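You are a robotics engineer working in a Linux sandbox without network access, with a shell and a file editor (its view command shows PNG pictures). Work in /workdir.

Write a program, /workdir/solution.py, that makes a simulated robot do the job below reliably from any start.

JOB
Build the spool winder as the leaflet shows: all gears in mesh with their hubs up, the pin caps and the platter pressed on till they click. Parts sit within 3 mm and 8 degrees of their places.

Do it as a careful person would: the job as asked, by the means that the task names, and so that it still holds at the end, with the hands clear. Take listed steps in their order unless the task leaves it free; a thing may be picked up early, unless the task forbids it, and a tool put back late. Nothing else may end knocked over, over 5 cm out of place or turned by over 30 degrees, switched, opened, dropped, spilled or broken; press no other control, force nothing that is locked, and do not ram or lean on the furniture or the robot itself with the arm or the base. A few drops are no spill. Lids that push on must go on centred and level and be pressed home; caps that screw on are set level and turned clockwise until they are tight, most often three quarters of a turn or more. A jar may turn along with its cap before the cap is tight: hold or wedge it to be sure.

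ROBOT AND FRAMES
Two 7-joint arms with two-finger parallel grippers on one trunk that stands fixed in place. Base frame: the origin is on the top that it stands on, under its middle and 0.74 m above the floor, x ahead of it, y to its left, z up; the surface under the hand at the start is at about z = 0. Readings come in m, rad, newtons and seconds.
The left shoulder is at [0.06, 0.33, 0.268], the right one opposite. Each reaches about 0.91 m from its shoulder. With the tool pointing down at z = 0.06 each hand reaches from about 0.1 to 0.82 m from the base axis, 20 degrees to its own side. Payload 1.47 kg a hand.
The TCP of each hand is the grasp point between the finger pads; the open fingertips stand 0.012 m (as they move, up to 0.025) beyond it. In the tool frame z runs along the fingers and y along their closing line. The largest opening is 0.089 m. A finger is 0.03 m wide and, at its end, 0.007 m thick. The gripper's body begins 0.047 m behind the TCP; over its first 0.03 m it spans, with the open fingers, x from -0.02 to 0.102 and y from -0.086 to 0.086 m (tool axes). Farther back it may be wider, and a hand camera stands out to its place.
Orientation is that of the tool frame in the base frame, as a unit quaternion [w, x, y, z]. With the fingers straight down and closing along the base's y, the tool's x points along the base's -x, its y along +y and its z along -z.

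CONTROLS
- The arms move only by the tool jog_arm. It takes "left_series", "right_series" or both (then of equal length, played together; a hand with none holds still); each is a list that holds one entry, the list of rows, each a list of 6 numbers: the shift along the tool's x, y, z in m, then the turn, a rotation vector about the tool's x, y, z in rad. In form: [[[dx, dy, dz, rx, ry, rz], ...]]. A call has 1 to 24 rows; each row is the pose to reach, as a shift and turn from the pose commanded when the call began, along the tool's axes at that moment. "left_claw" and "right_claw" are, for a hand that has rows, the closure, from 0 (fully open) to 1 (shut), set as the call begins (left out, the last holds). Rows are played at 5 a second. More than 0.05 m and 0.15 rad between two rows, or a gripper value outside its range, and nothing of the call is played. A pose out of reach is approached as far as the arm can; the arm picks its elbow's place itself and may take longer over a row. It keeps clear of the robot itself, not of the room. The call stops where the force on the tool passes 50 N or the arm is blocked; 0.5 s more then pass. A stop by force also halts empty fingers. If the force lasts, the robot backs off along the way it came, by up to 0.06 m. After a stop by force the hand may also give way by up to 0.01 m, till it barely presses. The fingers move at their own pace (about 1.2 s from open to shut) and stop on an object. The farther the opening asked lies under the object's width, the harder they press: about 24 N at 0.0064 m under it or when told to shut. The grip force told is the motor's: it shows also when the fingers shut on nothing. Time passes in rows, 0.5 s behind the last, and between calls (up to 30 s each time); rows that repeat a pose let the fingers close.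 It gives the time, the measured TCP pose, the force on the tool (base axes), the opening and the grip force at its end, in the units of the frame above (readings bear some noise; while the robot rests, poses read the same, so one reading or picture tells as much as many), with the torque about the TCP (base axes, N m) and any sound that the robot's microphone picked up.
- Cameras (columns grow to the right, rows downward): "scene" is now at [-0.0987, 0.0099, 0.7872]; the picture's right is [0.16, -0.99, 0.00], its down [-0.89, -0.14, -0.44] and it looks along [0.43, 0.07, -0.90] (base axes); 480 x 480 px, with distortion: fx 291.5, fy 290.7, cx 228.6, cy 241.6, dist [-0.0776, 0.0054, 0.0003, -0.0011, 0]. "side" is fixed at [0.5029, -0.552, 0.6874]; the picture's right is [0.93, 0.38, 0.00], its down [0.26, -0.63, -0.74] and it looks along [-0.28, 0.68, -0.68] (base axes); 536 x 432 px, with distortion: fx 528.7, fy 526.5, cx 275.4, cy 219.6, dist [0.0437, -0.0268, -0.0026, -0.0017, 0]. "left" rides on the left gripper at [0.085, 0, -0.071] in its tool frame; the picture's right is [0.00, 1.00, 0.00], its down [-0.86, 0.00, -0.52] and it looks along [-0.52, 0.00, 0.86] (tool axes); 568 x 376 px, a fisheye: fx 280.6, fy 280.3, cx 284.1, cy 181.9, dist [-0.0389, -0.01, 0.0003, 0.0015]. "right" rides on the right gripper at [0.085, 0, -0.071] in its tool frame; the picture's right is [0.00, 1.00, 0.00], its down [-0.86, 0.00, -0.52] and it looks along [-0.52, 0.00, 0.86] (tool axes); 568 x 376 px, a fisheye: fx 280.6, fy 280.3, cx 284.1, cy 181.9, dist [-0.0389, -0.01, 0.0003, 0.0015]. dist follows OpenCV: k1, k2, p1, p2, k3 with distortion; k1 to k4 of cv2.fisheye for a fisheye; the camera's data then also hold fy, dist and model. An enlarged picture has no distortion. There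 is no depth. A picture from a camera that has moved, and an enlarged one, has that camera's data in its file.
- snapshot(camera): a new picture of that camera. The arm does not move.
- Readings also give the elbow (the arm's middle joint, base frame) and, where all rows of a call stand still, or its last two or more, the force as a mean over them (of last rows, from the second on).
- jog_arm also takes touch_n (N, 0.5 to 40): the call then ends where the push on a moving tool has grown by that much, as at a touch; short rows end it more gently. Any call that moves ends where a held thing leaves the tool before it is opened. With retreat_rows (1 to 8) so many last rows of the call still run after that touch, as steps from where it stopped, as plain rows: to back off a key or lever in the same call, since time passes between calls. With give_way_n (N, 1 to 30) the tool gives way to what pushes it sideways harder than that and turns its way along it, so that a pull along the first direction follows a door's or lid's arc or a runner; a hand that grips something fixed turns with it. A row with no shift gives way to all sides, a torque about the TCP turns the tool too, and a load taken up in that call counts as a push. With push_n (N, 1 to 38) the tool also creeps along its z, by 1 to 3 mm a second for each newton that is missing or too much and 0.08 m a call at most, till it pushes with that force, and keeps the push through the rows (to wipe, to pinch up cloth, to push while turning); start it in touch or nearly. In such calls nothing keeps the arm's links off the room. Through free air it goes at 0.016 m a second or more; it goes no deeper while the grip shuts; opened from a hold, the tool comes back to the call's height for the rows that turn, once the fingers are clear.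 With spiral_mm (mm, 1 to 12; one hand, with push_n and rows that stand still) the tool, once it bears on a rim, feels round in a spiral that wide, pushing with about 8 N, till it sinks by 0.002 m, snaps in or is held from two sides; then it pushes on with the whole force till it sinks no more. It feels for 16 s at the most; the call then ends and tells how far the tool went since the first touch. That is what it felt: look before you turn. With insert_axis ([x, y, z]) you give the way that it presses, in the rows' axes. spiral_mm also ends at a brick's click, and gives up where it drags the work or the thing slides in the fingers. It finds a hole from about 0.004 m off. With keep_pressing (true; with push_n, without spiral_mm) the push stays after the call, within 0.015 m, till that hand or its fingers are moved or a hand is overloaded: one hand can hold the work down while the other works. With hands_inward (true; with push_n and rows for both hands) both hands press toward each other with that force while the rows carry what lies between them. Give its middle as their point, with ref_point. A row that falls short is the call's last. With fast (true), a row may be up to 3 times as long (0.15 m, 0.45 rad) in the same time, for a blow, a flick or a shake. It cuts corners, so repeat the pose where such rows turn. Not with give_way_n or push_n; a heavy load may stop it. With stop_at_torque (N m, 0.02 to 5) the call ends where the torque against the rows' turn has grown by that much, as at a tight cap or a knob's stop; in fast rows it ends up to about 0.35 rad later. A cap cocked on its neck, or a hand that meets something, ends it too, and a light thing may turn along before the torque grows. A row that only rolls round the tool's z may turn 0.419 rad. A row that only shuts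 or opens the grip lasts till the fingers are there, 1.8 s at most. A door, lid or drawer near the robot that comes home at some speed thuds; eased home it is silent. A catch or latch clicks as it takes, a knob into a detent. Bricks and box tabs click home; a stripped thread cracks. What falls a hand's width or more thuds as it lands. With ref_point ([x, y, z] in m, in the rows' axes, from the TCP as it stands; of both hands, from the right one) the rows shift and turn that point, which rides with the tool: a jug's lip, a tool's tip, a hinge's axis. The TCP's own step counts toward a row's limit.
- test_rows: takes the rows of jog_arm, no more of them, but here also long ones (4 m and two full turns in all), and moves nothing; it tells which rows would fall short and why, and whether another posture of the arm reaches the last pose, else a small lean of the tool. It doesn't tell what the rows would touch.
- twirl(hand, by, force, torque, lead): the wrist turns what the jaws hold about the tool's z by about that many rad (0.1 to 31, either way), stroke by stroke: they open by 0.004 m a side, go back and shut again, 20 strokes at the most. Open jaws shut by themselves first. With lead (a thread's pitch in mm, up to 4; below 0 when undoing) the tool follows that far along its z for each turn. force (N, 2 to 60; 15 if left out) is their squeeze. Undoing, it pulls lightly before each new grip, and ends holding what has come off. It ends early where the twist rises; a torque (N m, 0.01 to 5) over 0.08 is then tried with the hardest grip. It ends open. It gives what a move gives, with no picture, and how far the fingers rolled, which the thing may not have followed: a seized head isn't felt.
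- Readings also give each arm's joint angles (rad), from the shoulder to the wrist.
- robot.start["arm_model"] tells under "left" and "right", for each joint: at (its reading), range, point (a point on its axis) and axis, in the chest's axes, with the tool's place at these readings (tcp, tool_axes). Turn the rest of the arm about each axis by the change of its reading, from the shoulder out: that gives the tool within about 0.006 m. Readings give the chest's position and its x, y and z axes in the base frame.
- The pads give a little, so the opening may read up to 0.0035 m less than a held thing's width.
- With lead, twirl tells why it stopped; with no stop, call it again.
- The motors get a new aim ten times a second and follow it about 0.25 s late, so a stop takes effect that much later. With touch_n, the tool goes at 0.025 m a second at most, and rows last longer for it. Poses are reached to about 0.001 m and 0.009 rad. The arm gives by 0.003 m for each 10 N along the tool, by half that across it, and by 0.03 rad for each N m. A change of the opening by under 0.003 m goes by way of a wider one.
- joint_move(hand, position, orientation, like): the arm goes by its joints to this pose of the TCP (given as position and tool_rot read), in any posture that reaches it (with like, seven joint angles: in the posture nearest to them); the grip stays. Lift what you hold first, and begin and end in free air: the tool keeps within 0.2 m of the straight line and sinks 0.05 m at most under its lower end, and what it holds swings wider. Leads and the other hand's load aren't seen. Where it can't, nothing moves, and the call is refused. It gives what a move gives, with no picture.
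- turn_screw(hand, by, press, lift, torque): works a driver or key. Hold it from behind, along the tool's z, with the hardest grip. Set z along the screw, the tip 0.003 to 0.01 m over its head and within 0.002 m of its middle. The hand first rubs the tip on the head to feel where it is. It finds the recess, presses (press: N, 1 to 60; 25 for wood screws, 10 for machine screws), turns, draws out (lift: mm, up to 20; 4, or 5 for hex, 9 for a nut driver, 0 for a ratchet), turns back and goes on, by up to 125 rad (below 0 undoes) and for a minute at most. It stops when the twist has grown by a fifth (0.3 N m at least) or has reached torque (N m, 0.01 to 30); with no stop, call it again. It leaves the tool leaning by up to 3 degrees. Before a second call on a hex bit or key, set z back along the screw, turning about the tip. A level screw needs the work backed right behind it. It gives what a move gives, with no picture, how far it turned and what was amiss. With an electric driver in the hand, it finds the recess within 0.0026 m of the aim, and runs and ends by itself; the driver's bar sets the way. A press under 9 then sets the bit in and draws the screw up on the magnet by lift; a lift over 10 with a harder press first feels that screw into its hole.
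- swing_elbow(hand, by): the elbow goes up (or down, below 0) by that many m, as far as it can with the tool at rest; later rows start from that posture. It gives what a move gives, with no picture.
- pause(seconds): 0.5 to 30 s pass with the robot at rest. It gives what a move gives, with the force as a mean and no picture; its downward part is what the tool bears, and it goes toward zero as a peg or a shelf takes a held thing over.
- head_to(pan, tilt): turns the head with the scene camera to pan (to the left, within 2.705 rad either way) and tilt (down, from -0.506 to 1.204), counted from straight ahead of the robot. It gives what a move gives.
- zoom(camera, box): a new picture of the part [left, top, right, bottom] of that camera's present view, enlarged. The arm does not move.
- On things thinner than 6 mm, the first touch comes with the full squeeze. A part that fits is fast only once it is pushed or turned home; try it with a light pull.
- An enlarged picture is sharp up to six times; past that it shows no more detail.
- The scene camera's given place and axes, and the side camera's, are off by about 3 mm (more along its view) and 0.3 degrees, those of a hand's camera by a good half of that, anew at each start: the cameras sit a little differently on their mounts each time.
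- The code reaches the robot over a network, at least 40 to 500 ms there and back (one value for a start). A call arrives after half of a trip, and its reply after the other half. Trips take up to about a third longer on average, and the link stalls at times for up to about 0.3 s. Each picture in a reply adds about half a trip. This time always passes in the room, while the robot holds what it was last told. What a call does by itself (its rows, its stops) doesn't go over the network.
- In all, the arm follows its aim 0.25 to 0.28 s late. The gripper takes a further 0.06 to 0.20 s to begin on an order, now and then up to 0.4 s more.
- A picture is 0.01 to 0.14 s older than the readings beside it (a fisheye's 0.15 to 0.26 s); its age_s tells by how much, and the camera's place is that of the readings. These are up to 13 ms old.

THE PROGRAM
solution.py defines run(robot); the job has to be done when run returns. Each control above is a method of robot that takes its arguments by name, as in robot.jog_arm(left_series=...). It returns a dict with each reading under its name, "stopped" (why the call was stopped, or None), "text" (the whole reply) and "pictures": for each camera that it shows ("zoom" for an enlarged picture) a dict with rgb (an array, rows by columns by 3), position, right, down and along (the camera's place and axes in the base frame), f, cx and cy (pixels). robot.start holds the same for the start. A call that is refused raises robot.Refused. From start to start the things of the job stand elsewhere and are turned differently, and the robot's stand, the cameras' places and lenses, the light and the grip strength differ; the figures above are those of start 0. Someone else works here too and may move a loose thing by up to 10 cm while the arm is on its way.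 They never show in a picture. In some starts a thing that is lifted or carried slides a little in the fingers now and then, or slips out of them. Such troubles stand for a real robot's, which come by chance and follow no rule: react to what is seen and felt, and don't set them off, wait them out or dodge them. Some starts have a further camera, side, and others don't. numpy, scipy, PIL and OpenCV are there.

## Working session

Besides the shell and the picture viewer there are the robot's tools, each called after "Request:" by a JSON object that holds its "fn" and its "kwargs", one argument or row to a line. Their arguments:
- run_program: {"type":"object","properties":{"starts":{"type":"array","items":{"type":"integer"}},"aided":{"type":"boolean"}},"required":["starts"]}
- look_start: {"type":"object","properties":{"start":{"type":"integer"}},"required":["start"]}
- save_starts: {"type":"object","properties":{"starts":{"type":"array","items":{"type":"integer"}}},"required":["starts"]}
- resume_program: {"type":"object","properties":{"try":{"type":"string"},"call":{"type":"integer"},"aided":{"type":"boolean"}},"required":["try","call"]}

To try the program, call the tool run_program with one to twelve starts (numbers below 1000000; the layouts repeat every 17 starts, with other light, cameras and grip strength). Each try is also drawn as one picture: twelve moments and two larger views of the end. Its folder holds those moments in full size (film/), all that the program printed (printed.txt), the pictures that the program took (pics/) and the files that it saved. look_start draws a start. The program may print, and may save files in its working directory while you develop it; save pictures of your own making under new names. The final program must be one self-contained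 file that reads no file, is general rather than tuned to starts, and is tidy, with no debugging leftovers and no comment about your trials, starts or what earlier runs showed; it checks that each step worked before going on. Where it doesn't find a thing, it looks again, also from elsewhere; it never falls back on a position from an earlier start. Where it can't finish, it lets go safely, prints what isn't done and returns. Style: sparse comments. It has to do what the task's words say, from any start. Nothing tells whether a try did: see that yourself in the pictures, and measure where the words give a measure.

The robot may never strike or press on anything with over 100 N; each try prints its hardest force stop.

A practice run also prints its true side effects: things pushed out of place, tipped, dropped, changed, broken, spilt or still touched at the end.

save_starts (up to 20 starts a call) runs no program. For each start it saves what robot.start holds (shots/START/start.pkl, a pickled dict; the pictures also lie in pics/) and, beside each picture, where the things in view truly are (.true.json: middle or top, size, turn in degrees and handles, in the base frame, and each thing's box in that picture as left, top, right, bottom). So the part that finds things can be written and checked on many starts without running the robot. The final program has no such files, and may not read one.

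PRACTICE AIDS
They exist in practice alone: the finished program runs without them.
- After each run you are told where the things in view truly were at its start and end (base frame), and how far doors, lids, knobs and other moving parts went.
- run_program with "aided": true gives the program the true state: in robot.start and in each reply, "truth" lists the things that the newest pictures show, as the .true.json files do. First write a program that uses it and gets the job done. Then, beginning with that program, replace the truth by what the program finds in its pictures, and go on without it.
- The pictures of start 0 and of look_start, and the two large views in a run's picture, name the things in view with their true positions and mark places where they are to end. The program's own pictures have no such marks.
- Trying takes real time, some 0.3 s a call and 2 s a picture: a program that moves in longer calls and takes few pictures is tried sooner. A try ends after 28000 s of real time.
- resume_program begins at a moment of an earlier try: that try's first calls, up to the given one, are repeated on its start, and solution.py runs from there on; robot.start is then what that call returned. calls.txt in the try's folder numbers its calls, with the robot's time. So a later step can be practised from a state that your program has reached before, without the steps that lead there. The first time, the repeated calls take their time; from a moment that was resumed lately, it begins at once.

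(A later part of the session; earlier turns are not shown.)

```bash
cd /workdir && cat src/00_head.py src/10_shapes.py src/20_fit.py
```

```text
"""Builds the spool winder: sun gear, bushes, planets, pin caps, ring gear, platter."""

import re
from collections import namedtuple
from contextlib import suppress
from itertools import islice, product

import cv2
import numpy as np
from scipy.spatial import ConvexHull
from scipy.spatial.distance import cdist
from scipy.spatial.transform import Rotation

MM = 0.001
X, Y, Z = np.eye(3)


class Trouble(Exception):
    """A step did not work."""


class Bump(Trouble):
    """An arm met something."""


class Missing(Trouble):
    """A thing is nowhere to be seen."""


class Refusal(Trouble):
    """The robot cannot do what it is asked."""


class Blocked(Refusal):
    """No hand has room at a place."""


# ---------------------------------------------------------------- poses (4 x 4)


def wrap(angle, period=2 * np.pi):
    return (angle + period / 2) % period - period / 2


def norm(v):
    return np.linalg.norm(v, axis=-1)


def heading(angle):
    return np.stack([np.cos(angle), np.sin(angle), np.zeros_like(angle)], -1)


def bearing(v):
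    return np.arctan2(v[..., 1], v[..., 0])


def shift(v):
    pose = np.eye(4)
    pose[:3, 3] = v
    return pose


def turn(rotvec):
    pose = np.eye(4)
    pose[:3, :3] = cv2.Rodrigues(np.asarray(rotvec, float))[0]
    return pose


def turn_about(point, rotvec):
    return shift(point) @ turn(rotvec) @ shift(-point)


def inverse(pose):
    out = np.eye(4)
    out[:3, :3] = pose[:3, :3].T
    out[:3, 3] = -pose[:3, 3] @ pose[:3, :3]
    return out


def apply(pose, points):
    return points @ pose[:3, :3].T + pose[:3, 3]


def origin(pose):
    return pose[:3, 3].copy()


def rotvec_of(pose):
    return Rotation.from_matrix(pose[:3, :3]).as_rotvec()


def yaw_of(pose):
    return bearing(pose[:3, 0])


def tilt_of(pose):
    return np.arccos(np.clip(pose[2, 2], -1, 1))


def upright(point, yaw=0.0):
    return shift(point) @ turn(Z * yaw)


def downward(point, yaw, pitch=0.0):
    """Tool pose with the fingers down and the hand camera on the side that yaw points to."""
    return upright(point, yaw) @ turn(X * np.pi) @ turn(Y * pitch)


# ---------------------------------------------------------------- shapes (given in mm)


def along_line(a, b, step):
    n = max(1, round(norm(b - a) / step))
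    points = a + np.outer((np.arange(n) + 0.5) / n, b - a)
    return np.hstack([points, np.tile((b - a) / norm(b - a), (n, 1))])


class Lathe:
    """A turned solid, from its (radius, height) outline."""

    CELL = 0.1 * MM

    def __init__(self, outline, centre=(0, 0, 0)):
        self.outline = np.array(outline) * MM
        self.centre = np.array(centre, float)
        cells = np.round(self.outline / self.CELL).astype(np.int32)
        section = np.zeros(cells.max(0)[::-1] + 3, np.uint8)
        self.section = cv2.erode(cv2.fillPoly(section, [cells], 1), np.ones((3, 3))) > 0
        self.section[0] = False

    def edges(self, eye, step):
        eye, found = eye - self.centre, []
        for (r, z), (r1, z1) in zip(self.outline, np.roll(self.outline, -1, 0)):
            if r > 0:
                a = np.linspace(0, 2 * np.pi, max(16, round(2 * np.pi * r / step)), endpoint=False)
                found.append(np.hstack([heading(a) * r + Z * z, heading(a + np.pi / 2)]))
            if z1 > z and r > 0:
                cos = (r + (r1 - r) * (eye[2] - z) / (z1 - z)) / (norm(eye[:2]) + 1e-9)
                for side in (1, -1) if abs(cos) < 1 else ():
                    out = heading(bearing(eye) + side * np.arccos(cos))
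                    found.append(along_line(out * r + Z * z, out * r1 + Z * z1, step))
        return np.vstack(found) + np.r_[self.centre, 0, 0, 0]

    def contains(self, points):
        points = (points - self.centre) / self.CELL
        row = np.clip(points[:, 2] + 0.5, 0, self.section.shape[0] - 1)
        column = np.minimum(np.hypot(points[:, 0], points[:, 1]) + 0.5, self.section.shape[1] - 1)
        return self.section[row.astype(int), column.astype(int)]


class Block:
    """A convex solid, repeated count times round the z axis."""

    def __init__(self, corners, count=1):
        hull = ConvexHull(np.array(list(corners)) * MM)
        self.planes, self.pitch = np.unique(hull.equations.round(6), axis=0), 2 * np.pi / count
        sharp = [
            hull.points[np.intersect1d(hull.simplices[i], hull.simplices[j])]
            for i, neighbours in enumerate(hull.neighbors)
            for j in neighbours
            if i < j and hull.equations[i, :3] @ hull.equations[j, :3] < 0.8
        ]
        self.lines = [apply(turn(Z * k * self.pitch), line) for k in range(count) for line in sharp]
        self.samples = {}

    def edges(self, _eye, step):
        if step not in self.samples:
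            self.samples[step] = np.vstack([along_line(a, b, step) for a, b in self.lines])
        return self.samples[step]

    def contains(self, points):
        folded = heading(wrap(bearing(points), self.pitch)) * norm(points[:, :2])[:, None] + points * Z
        return (folded @ self.planes[:, :3].T + self.planes[:, 3] < -0.05 * MM).all(1)


class Slab:
    """A square block with a rounded rim, which shows a sharp edge only where it turns from the eye."""

    def __init__(self, half, height, rounding):
        self.core, self.rounding = np.array([half - rounding, 0, height - rounding]), rounding

    def edges(self, eye, step):
        found = []
        for side in (turn(Z * k * np.pi / 2) for k in range(4)):
            sight = self.core - apply(inverse(side), eye)
            if sight[0] > -self.rounding:
                middle = self.core + self.rounding * np.cross(sight, Y) / norm(sight[::2])
                found.append(along_line(*apply(side, middle + np.outer((-1, 1), Y * self.core[0])), step))
        return np.vstack(found)

    def contains(self, points):
        return (abs(points) < self.core[[0, 0, 2]] + self.rounding / 2).all(1)


class Shape:
    """A rigid thing that stands on z = 0 and looks the same after a turn by pitch.

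    bulk lists the (radius, height) of cylinders that enclose it. hold tells how it is gripped: the
    width between the pads, the height of the fingertips and their distance from its axis. rests are
    the tilts at which it can lie on a level.
    """

    def __init__(self, name, pieces, bulk, hold, count=0, rests=(0,)):
        self.name, self.pieces, self.bulk, self.rests = name, pieces, np.array(bulk) * MM, np.radians(rests)
        self.radius, self.height = self.bulk.max(0)
        self.grip_width, self.grip_height, self.grip_offset = np.array(hold) * MM
        self.pitch = 2 * np.pi / count if count else 0.0
        self.middle = Z * self.height / 2
        self.reach = np.hypot(self.radius, self.height / 2)
        self.step = min(self.radius / 12, 2.5 * MM)
        self.is_small = self.radius < 0.03

    def members(self, pose):
        return [(self, pose)]

    def lowest(self, pose):
        return pose[2, 3] + (self.bulk @ (-norm(pose[:2, 2]), min(pose[2, 2], 0))).min()

    def edges(self, pose, eye, screens=()):
        """Points and tangents, in the shape's frame, of the edges that show from eye."""
        local = apply(inverse(pose), eye)
        edges = np.vstack([piece.edges(local, self.step) for piece in self.pieces])
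        for shape, at in [(self, pose), *screens]:
            edges = edges[~shape.hides(at, apply(pose, edges[:, :3]), eye)]
        return edges

    def hides(self, pose, points, eye):
        points, eye = apply(inverse(pose), points), apply(inverse(pose), eye)
        rays = (eye - points) / norm(eye - points)[:, None]
        nearest = ((self.middle - points) * rays).sum(1)
        hidden = norm(points + rays * np.maximum(nearest, 0)[:, None] - self.middle) < self.reach
        depth = np.maximum(nearest[hidden, None] - self.reach, 0.3 * MM) + 2 * self.reach * np.linspace(0, 1, 60) ** 1.5
        probes = (points[hidden, None] + rays[hidden, None] * depth[..., None]).reshape(-1, 3)
        inside = (probes[:, 2] > 0) & (probes[:, 2] < self.height) & (norm(probes[:, :2]) < self.radius)
        inside[inside] = np.any([piece.contains(probes[inside]) for piece in self.pieces], 0)
        hidden[hidden] = inside.reshape(depth.shape).any(1)
        return hidden


class Assembly(Shape):
    """A shape together with the (shape, pose) of the things fitted to it, whose edges count less."""

    def __init__(self, carrier, fitted):
        vars(self).update(vars(carrier))
        self.parts = [(carrier, np.eye(4)), *fitted]

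    def members(self, pose):
        return [(shape, pose @ at) for shape, at in self.parts]

    def edges(self, pose, eye, screens=()):
        found, members = [], self.members(pose)
        for k, (shape, at) in enumerate(self.parts):
            edges = shape.edges(pose @ at, eye, [*screens, *members[:k], *members[k + 1:]])[::5 if k else 1]
            found.append(np.hstack([apply(at, edges[:, :3]), edges[:, 3:] @ at[:3, :3].T]))
        return np.vstack(found)


def crown(bore, radius, height, bevel):
    return [(radius, height - bevel), (radius - bevel, height), (bore + bevel, height), (bore, height - bevel)]


def tube(bore, radius, height, bevel):
    return Lathe([(bore, 0), (radius, 0), *crown(bore, radius, height, bevel)])


def teeth(flank, count, foot, eaves, ridge):
    """Teeth with roof-shaped ends, from the (radius, half width) points of a flank."""
    corners = [(r, side * w, z) for r, w in flank for side in (1, -1) for z in (foot, eaves)]
    return Block(corners + [(flank[end][0], 0, z) for end in (0, -1) for z in (0, ridge)], count)


def gear(name, bore, hub, foot, rest):
    body = Lathe([(bore, 0), (11.6, 0), (11.6, 8.3), (10.9, 9), (hub, 9), *crown(bore, hub, 19, 0.7)])
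    pieces = [body, teeth([(10.5, 1), (14.8, 1.4), (17.25, 0.45)], 12, foot, 7.3, 9.1)]
    return Shape(name, pieces, [(17.25, 9), (hub, 19)], (2 * hub, 11, 0), 12, (0, rest, 180))


DECK, DECK_HALF, SHAFT_TOP, PIN_TOP = 54 * MM, 66 * MM, 72 * MM, 81 * MM
PINS = heading(np.radians([60, 180, 300])) * 30 * MM

BASE = Shape("base", [Slab(DECK_HALF, DECK, 2 * MM), Lathe([(0, 54), (2.5, 54), (2.5, 70.6), (1.5, 72), (0, 72)]),
                      *[Lathe([(0, 54), (4, 54), (4, 79), (2.7, 81), (0, 81)], pin) for pin in PINS]],
             [(94, 54), (34, 81)], (18, 76, 0), 1)
SUN = gear("sun gear", 2.85, 8, 0, 131)
PLANET = gear("planet gear", 6.35, 10.5, 1.8, 124)
BUSH = Shape("bush", [tube(4.4, 5.9, 20, 0.4)], [(6, 20)], (12, 10, 0), rests=(0, 90))
CAP = Shape("pin cap", [Lathe([(0, 7), (4.4, 7), (4.4, 0), (9, 0), (9, 8.75), (9, 10.75), (8, 12), (0, 12)])],
            [(9, 12)], (18, 3, 0), rests=(0, 88, 180))
RING = Shape("ring gear", [tube(47.9, 53.6, 34, 0.7), teeth([(43.15, 1.2), (48.2, 2.15)], 36, 0, 8.2, 10.75)],
             [(54, 34)], (8, 20, 49.5), 36)
PLATTER = Shape("platter", [Lathe([(43.75, 6.5), (61, 6.5), (61, 9), (43.75, 9)]),
                            Lathe([(0, 9), (25, 9), (25, 40), (20.7, 48), (0, 48)]),
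                            Block(product((20, 45), (-5, 5), (6.5, 9)), 6)],
                [(61, 9), (25, 48)], (50, 18, 0), 6)


# ---------------------------------------------------------------- fitting shapes to pictures

CONTRAST = 0.1


class View:
    """An enlarged picture; screens are the (shape, pose) of things that may hide others in it."""

    def __init__(self, picture, pose, screens=()):
        self.rgb, self.pose, self.screens = np.asarray(picture["rgb"]), pose, list(screens)
        self.focal, self.centre = picture["f"], np.array([picture["cx"], picture["cy"]])
        self.log = np.log(self.rgb.astype(np.float32) + 12)
        self.slopes = {}

    def project(self, points):
        local = apply(inverse(self.pose), points)
        return local[..., :2] / np.maximum(local[..., 2:], MM) * self.focal + self.centre

    def on_level(self, pixels, z):
        flat = (np.asarray(pixels, float) - self.centre) / self.focal
        rays = np.concatenate([flat, np.ones_like(flat[..., :1])], -1) @ self.pose[:3, :3].T
        return origin(self.pose) + rays * (z - self.pose[2, 3]) / np.minimum(rays[..., 2:], -1e-3)

    def shows(self, pixels, border=4):
        return ((pixels > border) & (pixels < np.array(self.rgb.shape[1::-1]) - 1 - border)).all(-1)

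    def pixel_size(self, point):
        return max(apply(inverse(self.pose), point)[2], 0.02) / self.focal

    def shrunk(self, scale):
        rgb = cv2.resize(self.rgb, None, fx=scale, fy=scale, interpolation=cv2.INTER_AREA)
        cx, cy = (self.centre + 0.5) * scale - 0.5
        return View({"rgb": rgb, "f": self.focal * scale, "cx": cx, "cy": cy}, self.pose, self.screens)

    def slope(self, blur):
        """Colour gradient along columns and rows, scaled to the height of a step edge."""
        if blur not in self.slopes:
            smooth = cv2.GaussianBlur(self.log, (0, 0), blur)
            self.slopes[blur] = [cv2.Sobel(smooth, -1, *d, scale=0.31 * np.hypot(blur, 1)) for d in ((1, 0), (0, 1))]
        return self.slopes[blur]

    def outline(self, shape, pose, whole=False):
        screens = [screen for screen in self.screens if not (whole or same_thing(screen, shape, pose))]
        edges = shape.edges(pose, origin(self.pose), screens)
        pixels = self.project(apply(pose, edges[:, :3]))
        ahead = self.project(apply(pose, edges[:, :3] + 0.1 * MM * edges[:, 3:])) - pixels
        normals = ahead[:, ::-1] * [1, -1] / (norm(ahead)[:, None] + 1e-12)
        seen = np.flatnonzero(self.shows(pixels) | whole)
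        if tilt_of(pose) > 0.2:  # rims that show edge-on fall on one line, which is to count once
            cells = np.round(pixels[seen] * self.pixel_size(origin(pose)) / shape.step)
            seen = seen[np.unique(cells @ (1, 1j), return_index=True)[1]]
        return edges[seen, :3], pixels[seen], normals[seen]

    def exposure(self, shape, pose):
        return len(self.outline(shape, pose)[0]) / max(len(self.outline(shape, pose, whole=True)[0]), 1)


def same_thing(screen, shape, pose):
    other, place = screen
    return any(other is kind and norm(origin(place - at)) < 1.4 * kind.radius for kind, at in shape.members(pose))


def camera_pose(picture):
    pose = shift(picture["position"])
    pose[:3, :3] = Rotation.from_matrix(np.array([picture[k] for k in ("right", "down", "along")]).T).as_matrix()
    return pose


def sample(image, pixels):
    return cv2.remap(image, pixels.astype(np.float32), None, cv2.INTER_LINEAR)


def search(view, shape, pose, span, swing=0.0, ways=(X, Y)):
    """The pose within span along two ways, and within swing about its axis, whose outline fits best."""
    size = view.pixel_size(origin(pose))
    blur = round(max(1.2, span / size / 10), 1)
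    gx, gy = view.slope(blur)
    power = (gx * gx + gy * gy).sum(2) + CONTRAST**2
    lie = np.dstack([(gx * gx - gy * gy).sum(2) / power, 2 * (gx * gy).sum(2) / power])
    steps = np.linspace(-span, span, 2 * int(np.ceil(span / size / blur)) + 1)
    moves = np.array(list(product(steps, steps)))
    turns = int(min(8, np.ceil(swing * shape.radius / size / blur / 1.5)))
    best = (-1, pose)
    for angle in np.linspace(-swing, swing, 2 * turns + 1):
        turned = pose @ turn(Z * angle)
        points, pixels, normals = view.outline(shape, turned)
        if len(points) < 20:
            continue
        flow = np.array([view.project(apply(turned, points) + way * MM) - pixels for way in ways]) / MM
        seen = sample(lie, pixels + np.tensordot(moves, flow, 1))
        wanted = np.stack([normals[:, 0] ** 2 - normals[:, 1] ** 2, 2 * normals.prod(1)], 1)
        scores = seen.reshape(len(moves), -1) @ wanted.ravel().astype(np.float32) / len(points)
        if scores.max() > best[0]:
            best = (scores.max(), shift(moves[scores.argmax()] @ np.array(ways)) @ turned)
    if blur > 2.5:
        return search(view, shape, best[1], 2 * blur * size, min(swing, 3 * blur * size / shape.radius), ways)
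    return best[1]


def match_edges(view, shape, pose, reach):
    """Pairs each outline point with the picture's nearest edge; the weights tell how clear that is."""
    points, pixels, normals = view.outline(shape, pose)
    if len(points) < 20:
        return points, pixels, normals, np.zeros(len(points))
    offsets = np.arange(-reach - 0.5, reach + 1, 0.5)
    gx, gy = (sample(g, pixels[:, None] + normals[:, None] * offsets[:, None]) for g in view.slope(1.0))
    nx, ny = normals.T[:, :, None, None]
    across, along = norm(gx * nx + gy * ny), norm(gx * ny - gy * nx)[:, 1:-1]
    before, here, after = across[:, :-2], across[:, 1:-1], across[:, 2:]
    clear = np.maximum(here**2 - 4 * along**2, 0) / (here**2 + CONTRAST**2) * (here >= before) * (here > after)
    peak = offsets[1:-1] + 0.25 * np.clip((after - before) / np.maximum(2 * here - before - after, 1e-6), -1, 1)
    pick = np.arange(len(points)), (clear * np.exp(-1.5 * (peak / reach) ** 2)).argmax(1)
    return points, pixels + normals * peak[pick][:, None], normals, clear[pick]


def refine(view, shape, pose, spread):
    """Least-squares fit; spread tells how far the pose may be off along and about x, y and z.

    Returns the pose and the share of the outline that lies on edges.
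    """
    pivot, x = apply(pose, shape.middle), np.zeros(6)

    def posed(x):
        move = x * spread
        return shift(move[:3]) @ turn_about(pivot, move[3:]) @ pose

    def misses(x):
        return ((view.project(apply(posed(x), points)) - pixels) * normals).sum(1)

    for reach in (4, 3, 2, 2):
        points, pixels, normals, clear = match_edges(view, shape, posed(x), reach)
        for _ in range(3):
            miss = misses(x)
            slopes = np.array([misses(x + 0.01 * unit) - miss for unit in np.eye(6)]) / 0.01
            weighted = slopes * clear / (1 + (3 * miss / reach) ** 2) / 10
            x = x - np.linalg.solve(weighted @ slopes.T + np.eye(6), weighted @ miss + x)
    return posed(x), (clear * np.exp(-0.5 * (misses(x) / 1.2) ** 2)).sum() / max(len(clear), 20)


def leeway(shape, across=3 * MM, height=0.0, tilt=0.0):
    return np.array([across, across, height, tilt, tilt, 0.1 if shape.pitch else 0])


def locate(view, shape, pose, span, swing=None, height=0.3 * MM):
    """Finds a resting thing near a pose; returns its pose and the quality of the fit."""
    pose = search(view, shape, pose, span, shape.pitch / 2 if swing is None else swing)
    return refine(view, shape, pose, leeway(shape, height=height))


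def track(view, shape, pose, span, swing, spread):
    starts = [pose, *(search(view, shape, pose, reach, swing) for reach in (span / 3, span))]
    return best_fit(refine(view, shape, start, spread) for start in starts)


def best_fit(fits):
    return max(fits, key=lambda fit: fit[1])


def onto(level, shape, pose, eye):
    sight = apply(pose, shape.middle) - eye
    return shift(sight * (level - shape.lowest(pose)) / sight[2]) @ pose


def freedom(propped):
    return np.repeat([0.02, 0.2], 3) if propped else np.array([0.02, 0.02, MM, 0.02, 0.02, 0.2])


def locate_fallen(view, shape, middle, propped):
    """Finds a part that rests on the table on any side, or is propped up in any way.

    Many starts are tried in a coarse picture, the best of them in finer ones.
    """
    leaning = np.linspace(0, np.pi, 9) if shape.is_small else np.linspace(0, 1, 5)
    poses = [upright(middle, yaw) @ turn(Y * tilt) @ shift(-shape.middle)
             for tilt in (leaning if propped else shape.rests)
             for yaw in np.linspace(0, 2 * np.pi, 1 + round(15 * np.sin(tilt)), endpoint=False)]
    poses = [pose if propped else onto(0, shape, pose, origin(view.pose)) for pose in poses]
    for finer, span, count in ((1, 0.5, 16), (1.5, 0, 10), (2.5, 0.1, 6), (4, 0, 1)):
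        level = view.shrunk(min(24 * finer * view.pixel_size(middle) / shape.reach, 1))
        poses = [search(level, shape, pose, span * shape.reach, shape.pitch / 3) if span else pose for pose in poses]
        fits = [refine(level, shape, pose, freedom(propped)) for pose in poses]
        fits = [(pose, quality * level.exposure(shape, pose) ** 0.5) for pose, quality in fits]
        fits.sort(key=lambda fit: -fit[1])
        poses = [pose for pose, _ in fits[:count]]
    return fits[0]
```

```bash
cd /workdir && cat src/30_kin.py src/40_arm.py src/45_find.py
```

```text
# ---------------------------------------------------------------- the arms' build

SHOULDERS = {"left": np.array([0.06, 0.33, 0.268]), "right": np.array([0.06, -0.33, 0.268])}
AHEAD = np.array([0.35, 0.2, 0])
UPPER_ARM, FOREARM, HAND = np.array([[0.0525, 0, 0.293], [-0.0775, 0, 0.3425], [-0.076, 0, 0.2468]])
LOWEST = np.array([-3.054, -2.025, -3.054, -0.052, -3.054, -1.658, -3.054])
HIGHEST = np.array([3.054, 2.059, 3.054, 3.159, 3.054, 3.107, 3.054])
CAMERA = shift([0.085, 0, -0.071]) @ turn(-Y * 0.5436) @ turn(Z * np.pi / 2)
PARKED = np.array([0, -0.7, 0, 1.7, 0, 1.6, 0])
ASIDE = np.array([-0.9, -0.2, 0, 1.2, 0, 1.0, 0])
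WIDEST = 0.089
REARMOST = -0.12  # joint_move does not take an elbow behind this
LINK_BALLS = [MM * np.array([(0, -70, 0, 62)]),
              MM * np.array([(0, -55, 70, 62), (0, 0, 110, 62), (10, 0, 200, 62), (52, 0, 293, 66)]),
              MM * np.array([(0, 72, 0, 68), (-55, 58, 45, 60), (-77, 0, 100, 58), (-77, 0, 180, 52),
                             (-77, 0, 260, 58), (-77, 0, 342, 68)]),
              MM * np.array([(-76, 0, -10, 57), (-76, 0, 60, 52)])]


def fingertip(opening):
    """How far the fingertips stand beyond the TCP."""
    return np.interp(opening, [0, 0.02, 0.05, 0.07, WIDEST], [0.0245, 0.024, 0.0215, 0.0175, 0.012])


def within_limits(q):
    return ((q > LOWEST + 0.06) & (q < HIGHEST - 0.06)).all(1)


def postures(shoulder, pose):
    """Joint angles that reach a tool pose, a row for each way to swing the wrist round."""
    swing, branch = np.array(list(product(np.radians(np.arange(-140, 141, 20)), (1, -1)))).T
    q7 = wrap(bearing(origin(pose) - shoulder) - bearing(pose[:3, 1]) - np.pi / 2 + swing)
    wrist = Rotation.from_matrix(pose[:3, :3]) * Rotation.from_rotvec(np.outer(np.pi - q7, Z))
    span = origin(pose) - wrist.apply(HAND) - shoulder
    cos4 = (norm(span) ** 2 - norm(UPPER_ARM) ** 2 - norm(FOREARM) ** 2) / (2 * norm(UPPER_ARM) * norm(FOREARM))
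    q4 = np.arccos(np.clip(cos4, -1, 1)) + np.arctan2(*UPPER_ARM[::2]) - np.arctan2(*FOREARM[::2])
    in_forearm = Rotation.from_rotvec(np.outer(-q4, Y)).apply(UPPER_ARM) + FOREARM
    in_wrist = wrist.inv().apply(span)
    cos6 = in_forearm[:, 2] / norm(in_wrist[:, ::2])
    q6 = wrap(np.arctan2(-in_wrist[:, 0], in_wrist[:, 2]) + branch * np.arccos(np.clip(cos6, -1, 1)))
    q5 = wrap(bearing(in_forearm) - bearing(Rotation.from_rotvec(np.outer(q6, Y)).apply(in_wrist)))
    upper = (wrist * Rotation.from_euler("YZY", -np.c_[q6, q5, q4])).as_matrix()
    lean = np.where(upper[:, 2, :1] > 0, -1, 1)
    q2 = lean[:, 0] * np.arccos(np.clip(upper[:, 2, 2], -1, 1))
    q = np.c_[bearing(lean * upper[:, :, 2]), q2, -bearing(-lean * upper[:, 2]), q4, q5, q6, q7]
    return q[(abs(cos4) < 1) & (abs(cos6) < 1) & within_limits(q) & (shoulder[0] + upper[:, 0] @ UPPER_ARM > REARMOST)]


def hand_balls(opening):
    """Balls (x, y, z, radius), in the tool's frame, that cover the hand and the way its pads have come."""
    y, tip = opening / 2 / MM, fingertip(opening) / MM
    half = [(x, y + 4, tip - z, 4.5) for x, z in [(-4, 4), (4, 4), *product((-11, 11), range(4, 47, 7))]]
    half += [(0, y + 7.5, tip - z, 8) for z in (15, 27, 39)]
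    half += [(0, y + 22, tip - 55, 16), (0, 43 + 0.62 * y, -58, 16), (0, 22, -84, 36), (0, 18, -130, 42),
             (89, 10, -83, 24), (50, 10, -115, 22), (-32, 10, -101, 28)]
    return np.vstack([half, np.multiply(half, [1, -1, 1, 1])]) * MM


def links(shoulder, q):
    """Poses (posture, 4, 4) of the turret, the upper arm, the forearm, the wrist and the tool."""
    turret = Rotation.from_euler("Z", q[:, :1])
    upper = turret * Rotation.from_euler("YZ", q[:, 1:3])
    fore = upper * Rotation.from_euler("Y", q[:, 3:4])
    wrist = fore * Rotation.from_euler("ZY", q[:, 4:6])
    tool = wrist * Rotation.from_euler("Z", q[:, 6:] - np.pi)
    poses = np.tile(shift(shoulder), (5, len(q), 1, 1))
    poses[..., :3, :3] = [frame.as_matrix() for frame in (turret, upper, fore, wrist, tool)]
    poses[2:, :, :3, 3] += np.cumsum([upper.apply(UPPER_ARM), fore.apply(FOREARM), wrist.apply(HAND)], 0)
    return poses


def tool_pose(shoulder, joints):
    return links(shoulder, joints[None])[-1, 0]


def jogged(shoulder, q, points):
    """The postures in which straight moves of the TCP to some points end, and whether each can be relied on."""
    start = q
    for steps_left in (5, 4, 3, 2, 1, 1):
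        frames = links(shoulder, q)[..., :3, :]
        axes, tcp = frames[[0, 0, 1, 2, 2, 3, 4], ..., [2, 1, 2, 1, 2, 1, 2]], frames[-1, ..., 3]
        jacobian = np.dstack([np.cross(axes, tcp - frames[[0, 0, 0, 2, 3, 3, 4], ..., 3]), axes]).transpose(1, 2, 0)
        q = q + np.einsum("nij,nj->ni", np.linalg.pinv(jacobian)[..., :3], points - tcp) / steps_left
    return q, within_limits(q) & (norm(points - tcp) < 5 * MM) & (abs(q - start) < [0.4, 1, 0.4, 1, 1, 1, 1]).all(1)


def arm_balls(shoulder, q, hand):
    """Centres (posture, ball, xyz) and radii of balls that cover an arm, from the shoulder out."""
    balls = [*LINK_BALLS, hand]
    centres = [link[:, None, :3, 3] + own[:, :3] @ link[:, :3, :3].swapaxes(1, 2)
               for link, own in zip(links(shoulder, q), balls)]
    return np.concatenate(centres, 1), np.vstack(balls)[:, 3]


def strain(q):
    limits = np.exp(-np.minimum(q - LOWEST, HIGHEST - q) / 0.15).sum(-1)
    aside = np.sin(q[:, 4]) ** 2 + abs(q[:, 4]) + (np.sin(q[:, 1]) * q[:, 2]) ** 2
    return 3 * limits + 4 * np.exp(-(q[:, 3] - 0.4) / 0.2) + aside


def legs(start, end):
    """Stops on a joint path; the forearm rolls in short moves, since the wrist may pass its dead point."""
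    return np.linspace(start, end, 2 + int(abs(end - start)[4] / 0.4))


def is_direct(shoulder, stops):
    """Whether joint_move goes straight from stop to stop, without a detour or a posture of its own."""
    for start, end in zip(stops, stops[1:]):
        elbow, _, tool = links(shoulder, np.linspace(start, end, 12))[2:, :, :3, 3]
        stray = cdist(tool, np.linspace(tool[0], tool[-1], 20)).min(1).max()
        if stray > 0.16 or tool[:, 2].min() < tool[[0, -1], 2].min() - 0.03 or elbow[-1, 0] < REARMOST:
            return False
    return True


# ---------------------------------------------------------------- obstacles, as distances from points


def outside(excess):
    return norm(np.maximum(excess, 0)) + np.minimum(excess.max(-1), 0)


def post(foot, radius, height):
    return lambda p: outside(np.stack([norm(p[..., :2] - foot[:2]) - radius, p[..., 2] - foot[2] - height], -1))


def box(pose, low, high):
    def distance(p):
        local = apply(inverse(pose), p)
        return outside(np.maximum(low - local, local - high))
    return distance


def enclosure(low, high):
    return lambda p: np.minimum(p - low, high - p).min(-1)


def cluster(centres, radii):
    return lambda p: (cdist(p.reshape(-1, 3), centres) - radii).min(1).reshape(p.shape[:-1])


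def column(shoulder):
    return post(shoulder * (1, 1, 0), 0.07, 0.34)


def resting_arm(shoulder, joints):
    centres, radii = arm_balls(shoulder, joints[None], np.array([(0.02, 0, -0.07, 0.11)]))
    return [column(shoulder), cluster(centres[0], radii)]


def own_gaps(shoulder, centres, radii):
    inner = len(LINK_BALLS[0]) + len(LINK_BALLS[1]) - 1
    apart = (norm(centres[:, :, None] - centres[:, None, :inner]) - radii[:inner]).min(-1)
    distances = np.minimum(column(shoulder)(centres), apart + 0.01)
    distances[:, :inner + 5] = 1
    return distances


MAST = [post(np.zeros(3), 0.05, 0.08), box(np.eye(4), (-0.1, -0.025, 0.085), (0.076, 0.025, 0.105)),
        box(np.eye(4), (-0.2, -0.025, 0.1), (0.02, 0.025, 0.7)), box(np.eye(4), (-0.25, -0.08, 0.7), (0, 0.08, 1))]
TABLE = box(np.eye(4), (-1, -2, -1), (2, 2, 0))


# ---------------------------------------------------------------- cameras and arms


class Link:
    """The robot's controls; clicked tells whether the last part heard has snapped on."""

    def __init__(self, robot):
        self.robot, self.start, self.clicked = robot, robot.start, False

    def call(self, control, **arguments):
        try:
            reply = getattr(self.robot, control)(**arguments)
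        except self.robot.Refused as refusal:
            raise Refusal(f"{control} was refused: {refusal}") from None
        for sound in re.findall("snap|pop", str(reply.get("heard"))):
            self.clicked = sound == "snap"
        return reply


class Camera:
    def __init__(self, link, name):
        self.link, self.name, self.lens = link, name, link.start["pictures"][name]
        self.pose = camera_pose(self.lens)

    def frame(self, point, radius):
        """The box of the camera's picture that holds a ball, or None if its middle is out of view."""
        local = apply(inverse(self.pose), point)
        angle = np.arctan2(norm(local[:2]), local[2])
        spread = angle if self.lens.get("model") == "fisheye" else np.tan(angle)
        spread *= 1 + self.lens.get("dist", [0])[0] * spread**2
        middle = self.lens["f"] * spread * heading(bearing(local))[:2] + (self.lens["cx"], self.lens["cy"])
        half = self.lens["f"] * radius / (norm(local) if self.lens.get("model") == "fisheye" else local[2])
        size = np.shape(self.lens["rgb"])[1::-1]
        if angle > 1.1 or (middle < 0).any() or (middle > size).any():
            return None
        return [int(v) for v in (*np.maximum(middle - half, 0), *np.minimum(middle + half, size))]

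    def look(self, point, radius, screens=()):
        frame = self.frame(point, radius)
        if frame is None:
            raise Refusal(f"the {self.name} camera does not see the place")
        picture = self.link.call("zoom", camera=self.name, box=frame)["pictures"]["zoom"]
        pose = camera_pose(picture)
        pose[:3, 3] = origin(self.pose)
        return View(picture, pose, screens)


class Arm:
    """One arm. It holds the part load at the pose grasp in the tool's frame, with the opening grip (0 once lost)."""

    def __init__(self, link, side):
        self.link, self.side, self.camera = link, side, Camera(link, side)
        self.shoulder = SHOULDERS[side]
        self.senses = np.array([-1, 1, -1, 1, -1, 1, -1]) if side == "left" else np.ones(7)
        self.rest = ASIDE if side == "left" else PARKED
        self.load = self.grasp = self.grip = None
        self.height_errors = []
        self.read(link.start)
        self.aim = self.pose

    def read(self, reply):
        self.pose = shift(reply[f"{self.side}_position"])
        self.pose[:3, :3] = Rotation.from_quat(np.roll(reply[f"{self.side}_tool_rot"], -1)).as_matrix()
        self.joints = self.senses * reply[f"{self.side}_joint angles"]
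        self.opening = reply[f"{self.side}_gripper_width"]
        self.stopped = reply["stopped"]
        self.place_camera()
        if self.load and self.opening < self.grip - 4 * MM:
            self.grip, self.aim = 0, self.pose
            raise Trouble(f"the {self.load.shape.name} slipped out of the fingers")

    def place_camera(self):
        self.camera.pose = shift(-Z * np.median(self.height_errors or 0)) @ self.pose @ CAMERA

    def swing(self, joints):
        goal = tool_pose(self.shoulder, joints)
        quaternion = np.roll(Rotation.from_matrix(goal[:3, :3]).as_quat(), 1)
        self.read(self.link.call("joint_move", hand=self.side, position=origin(goal).tolist(),
                                 orientation=quaternion.tolist(), like=(self.senses * joints).tolist()))
        self.aim = goal if self.is_at(goal) else self.pose
        self.expect(goal)
        if norm(np.diff(links(self.shoulder, np.array([joints, self.joints]))[..., 3], axis=1)).max() > 0.04:
            raise Refusal(f"the {self.side} arm took another posture")

    def jog(self, goal=None, step=0.03, rest=0, opening=None, **options):
        goal = self.aim if goal is None else goal
        way = inverse(self.aim) @ goal
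        row = np.r_[origin(way), rotvec_of(way)]
        count = int(np.clip(np.ceil(max(norm(row[:3]) / step, norm(row[3:]) / 0.1)), 1, 24 - rest))
        options[f"{self.side}_series"] = [[(row * min(1, (k + 1) / count)).tolist() for k in range(count + rest)]]
        if opening is not None:
            options[f"{self.side}_claw"] = float(np.clip(1 - opening / WIDEST, 0, 1))
        self.read(self.link.call("jog_arm", **options))
        self.aim = goal if self.is_at(goal) and not self.stopped and "push_n" not in options else self.pose

    def move(self, goal, **options):
        self.jog(goal, **options)
        if not self.stopped and not self.is_at(goal):
            self.jog(goal, **options)
        self.expect(goal)

    def is_at(self, goal):
        miss = inverse(goal) @ self.pose
        return norm(origin(miss)) < 4 * MM and norm(rotvec_of(miss)) < 0.04

    def expect(self, goal):
        if not self.is_at(goal):
            raise Bump(f"the {self.side} arm met something") if self.stopped else Refusal("a pose is out of reach")

    def fingers(self):
        half = self.opening / 2 / MM
        pads = Block([(half + x, y, z) for x, z in ((0.5, -1), (10, -1), (24, 60), (0.5, 60)) for y in (-15, 15)], 2)
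        pose = self.pose @ shift(Z * fingertip(self.opening)) @ turn(X * np.pi) @ turn(Z * np.pi / 2)
        return Shape("fingers", [pads], [(half + 30, 60)], (0, 0, 0)), pose


# ---------------------------------------------------------------- finding things

PAINT = {SUN: (41, 65, 0.6, 1), PLANET: (5, 28, 0.65, 1), RING: (208, 235, 0.55, 1), PLATTER: (105, 160, 0.4, 1),
         BUSH: (15, 120, 0.3, 1), CAP: (0, 360, 0, 0.3)}  # ranges of hue and saturation


def top_view(view, middle, radius, cell):
    steps = np.arange(-radius, radius, cell)
    points = middle + steps[:, None, None] * X + steps[:, None] * Y
    return points, cv2.blur(sample(view.rgb, view.project(points)), (3, 3))


def warmth(rgb):
    return np.log((rgb[..., 0] + 1.0) / (rgb[..., 2] + 1.0))


def painted(shape, rgb):
    """Masks of where a top view may show a shape; grey has two, for a cold and for a warm light."""
    hue, saturation, value = cv2.split(cv2.cvtColor(rgb.astype(np.float32), cv2.COLOR_RGB2HSV))
    if shape is BASE:
        built = painted(RING, rgb)[0] | painted(PLATTER, rgb)[0]
        return [built | (abs(warmth(rgb) - cast) < 0.17) & (saturation < 0.3) & (value > 20) for cast in (-0.07, 0.13)]
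    low, high, pale, deep = PAINT[shape]
    mask = (low <= hue) & (hue <= high) & (pale <= saturation) & (saturation <= deep) & (value > 10)
    if shape in (BUSH, CAP):
        blue, usual = rgb[..., 2] + 5.0, cv2.medianBlur(rgb[..., 2], 45) + 5.0
        broad = cv2.morphologyEx(blue, cv2.MORPH_OPEN, cv2.getStructuringElement(cv2.MORPH_ELLIPSE, (29, 29)))
        mask &= blue < 0.7 * usual if shape is BUSH else blue > 1.2 * np.maximum(usual, broad)
    return [mask]


def spots(view, shape, middle, radius):
    """Places on a level where there is a new patch of a shape's colour and size, the likeliest first."""
    cell = MM if shape.is_small else 3 * MM
    lift, size = (Z * DECK, 1.15 * DECK_HALF) if shape is BASE else (shape.middle, shape.reach)
    points, rgb = top_view(view, middle + lift, radius, cell)
    new = np.ones(points.shape[:2], np.float32)
    for other, pose in view.screens:
        if other is shape or shape is BUSH and (other.is_small or other.name == "fingers"):
            new[covered(view, other, pose, points)] = 0
    new = cv2.erode(new, np.ones((5, 5)))
    steps = np.arange(-int(1.4 * size / cell), int(1.4 * size / cell) + 1) * cell / size
    inner, outer = (np.hypot(steps[:, None], steps) < r for r in (1, 1.4))
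    kernel = (2.0 * inner - outer) / inner.sum()
    score = np.max([cv2.filter2D(mask * new, -1, kernel) for mask in painted(shape, rgb)], 0)
    while score.max() > (0.3 if shape in (BASE, CAP) else 0.12):
        point = points.reshape(-1, 3)[score.argmax()]
        score[norm(points - point) < 1.5 * size] = 0
        if view.shows(view.project(point), 0.7 * size / view.pixel_size(point)):
            yield point - lift


def covered(view, shape, pose, points):
    eye = origin(view.pose)
    batches = np.array_split((2 * points - eye).reshape(-1, 3), 16)
    return np.concatenate([shape.hides(pose, batch, eye) for batch in batches]).reshape(points.shape[:2])


def has_paint(view, shape, pose):
    points, rgb = top_view(view, apply(pose, shape.middle), 2.2 * shape.reach, MM)
    inside = covered(view, shape, pose, points)
    return painted(shape, rgb)[0][inside].sum() > 0.3 * inside.sum()


def patches(mask, points, least):
    count, labels = cv2.connectedComponents(cv2.morphologyEx(mask.astype(np.uint8), cv2.MORPH_OPEN, np.ones((3, 3))))
    found = [points[labels == k] for k in range(1, count)]
    return sorted((patch for patch in found if len(patch) >= least), key=len, reverse=True)


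class Room:
    """What bounds the work: the walls, the leaflets behind the mat, other work on its right and what is unseen."""

    def __init__(self, view):
        points, rgb = top_view(view, AHEAD, 0.62, 2.5 * MM)
        x, y, seen = points[..., 0], points[..., 1], view.shows(view.project(points))
        blue, brown = np.percentile(warmth(rgb)[(x > 0) & (x < 0.5) & (abs(y - 0.1) < 0.3)], (20, 85))
        tone = (warmth(rgb) - blue) / (brown - blue + 1e-9)
        rows = np.flatnonzero(((tone < 0.2) & seen & (x > 0))[:, abs(y[0] - 0.1) < 0.3].mean(1) > 0.4)
        across = np.median(tone[rows[len(rows) // 3:]], 0) if len(rows) else np.zeros(len(y))
        wood = y[0, across > 0.72]
        if not (wood < AHEAD[1]).any() or not (wood > AHEAD[1]).any():
            raise Trouble("the mat was not found")
        self.near, self.far = x[rows[[0, -1]], 0]
        self.right, self.left = wood[wood < AHEAD[1]].max(), wood[wood > AHEAD[1]].min()
        fall = (across[:-6] - across[6:]) * (y[0, :-6] > self.left)
        self.wall = y[0, 3 + np.argmax(fall > 0.6 * fall.max())] - 5 * MM
        self.obstacles = [enclosure((-0.45, -0.8, -1), (self.far + 0.19, self.wall, 2)),
                          box(np.eye(4), (self.far, -2, 0), (2, self.right - 0.15, 0.33)),
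                          box(np.eye(4), (self.near, -2, 0), (2, self.right - 0.2, 0.1))]

        clutter = (tone < 0.72) & (y < self.wall - 0.02) & seen
        self.obstacles += map(leaflet, patches(clutter & (abs(x - self.far - 0.07) < 0.063), points, 600))
        beside = (y < self.right - 0.06) & (x > self.near + 0.01) & (x < self.far - 0.01) & seen
        if beside.any():
            odd = norm(np.log((rgb + 5.0) / (np.median(rgb[beside], 0) + 5))) > 0.6
            self.obstacles += [cluster(patch[::7] + Z * 0.025, 0.015) for patch in patches(beside & odd, points, 12)]

    def is_free(self, point):
        fixed = [*self.obstacles, MAST[0], *map(column, SHOULDERS.values())]
        return point[1] > self.right - 0.12 and all(obstacle(point + Z * 0.015) > 5 * MM for obstacle in fixed)


def leaflet(patch):
    """The obstacle that a sheet makes which stands on the near edge of a patch and leans away."""
    foot = patch[patch[:, 0] < patch[:, 0].min() + 0.045]
    return box(shift(X * foot[:, 0].min()) @ turn(Y * 0.55), (0, foot[:, 1].min(), 0), (0.3, foot[:, 1].max(), 0.33))
```

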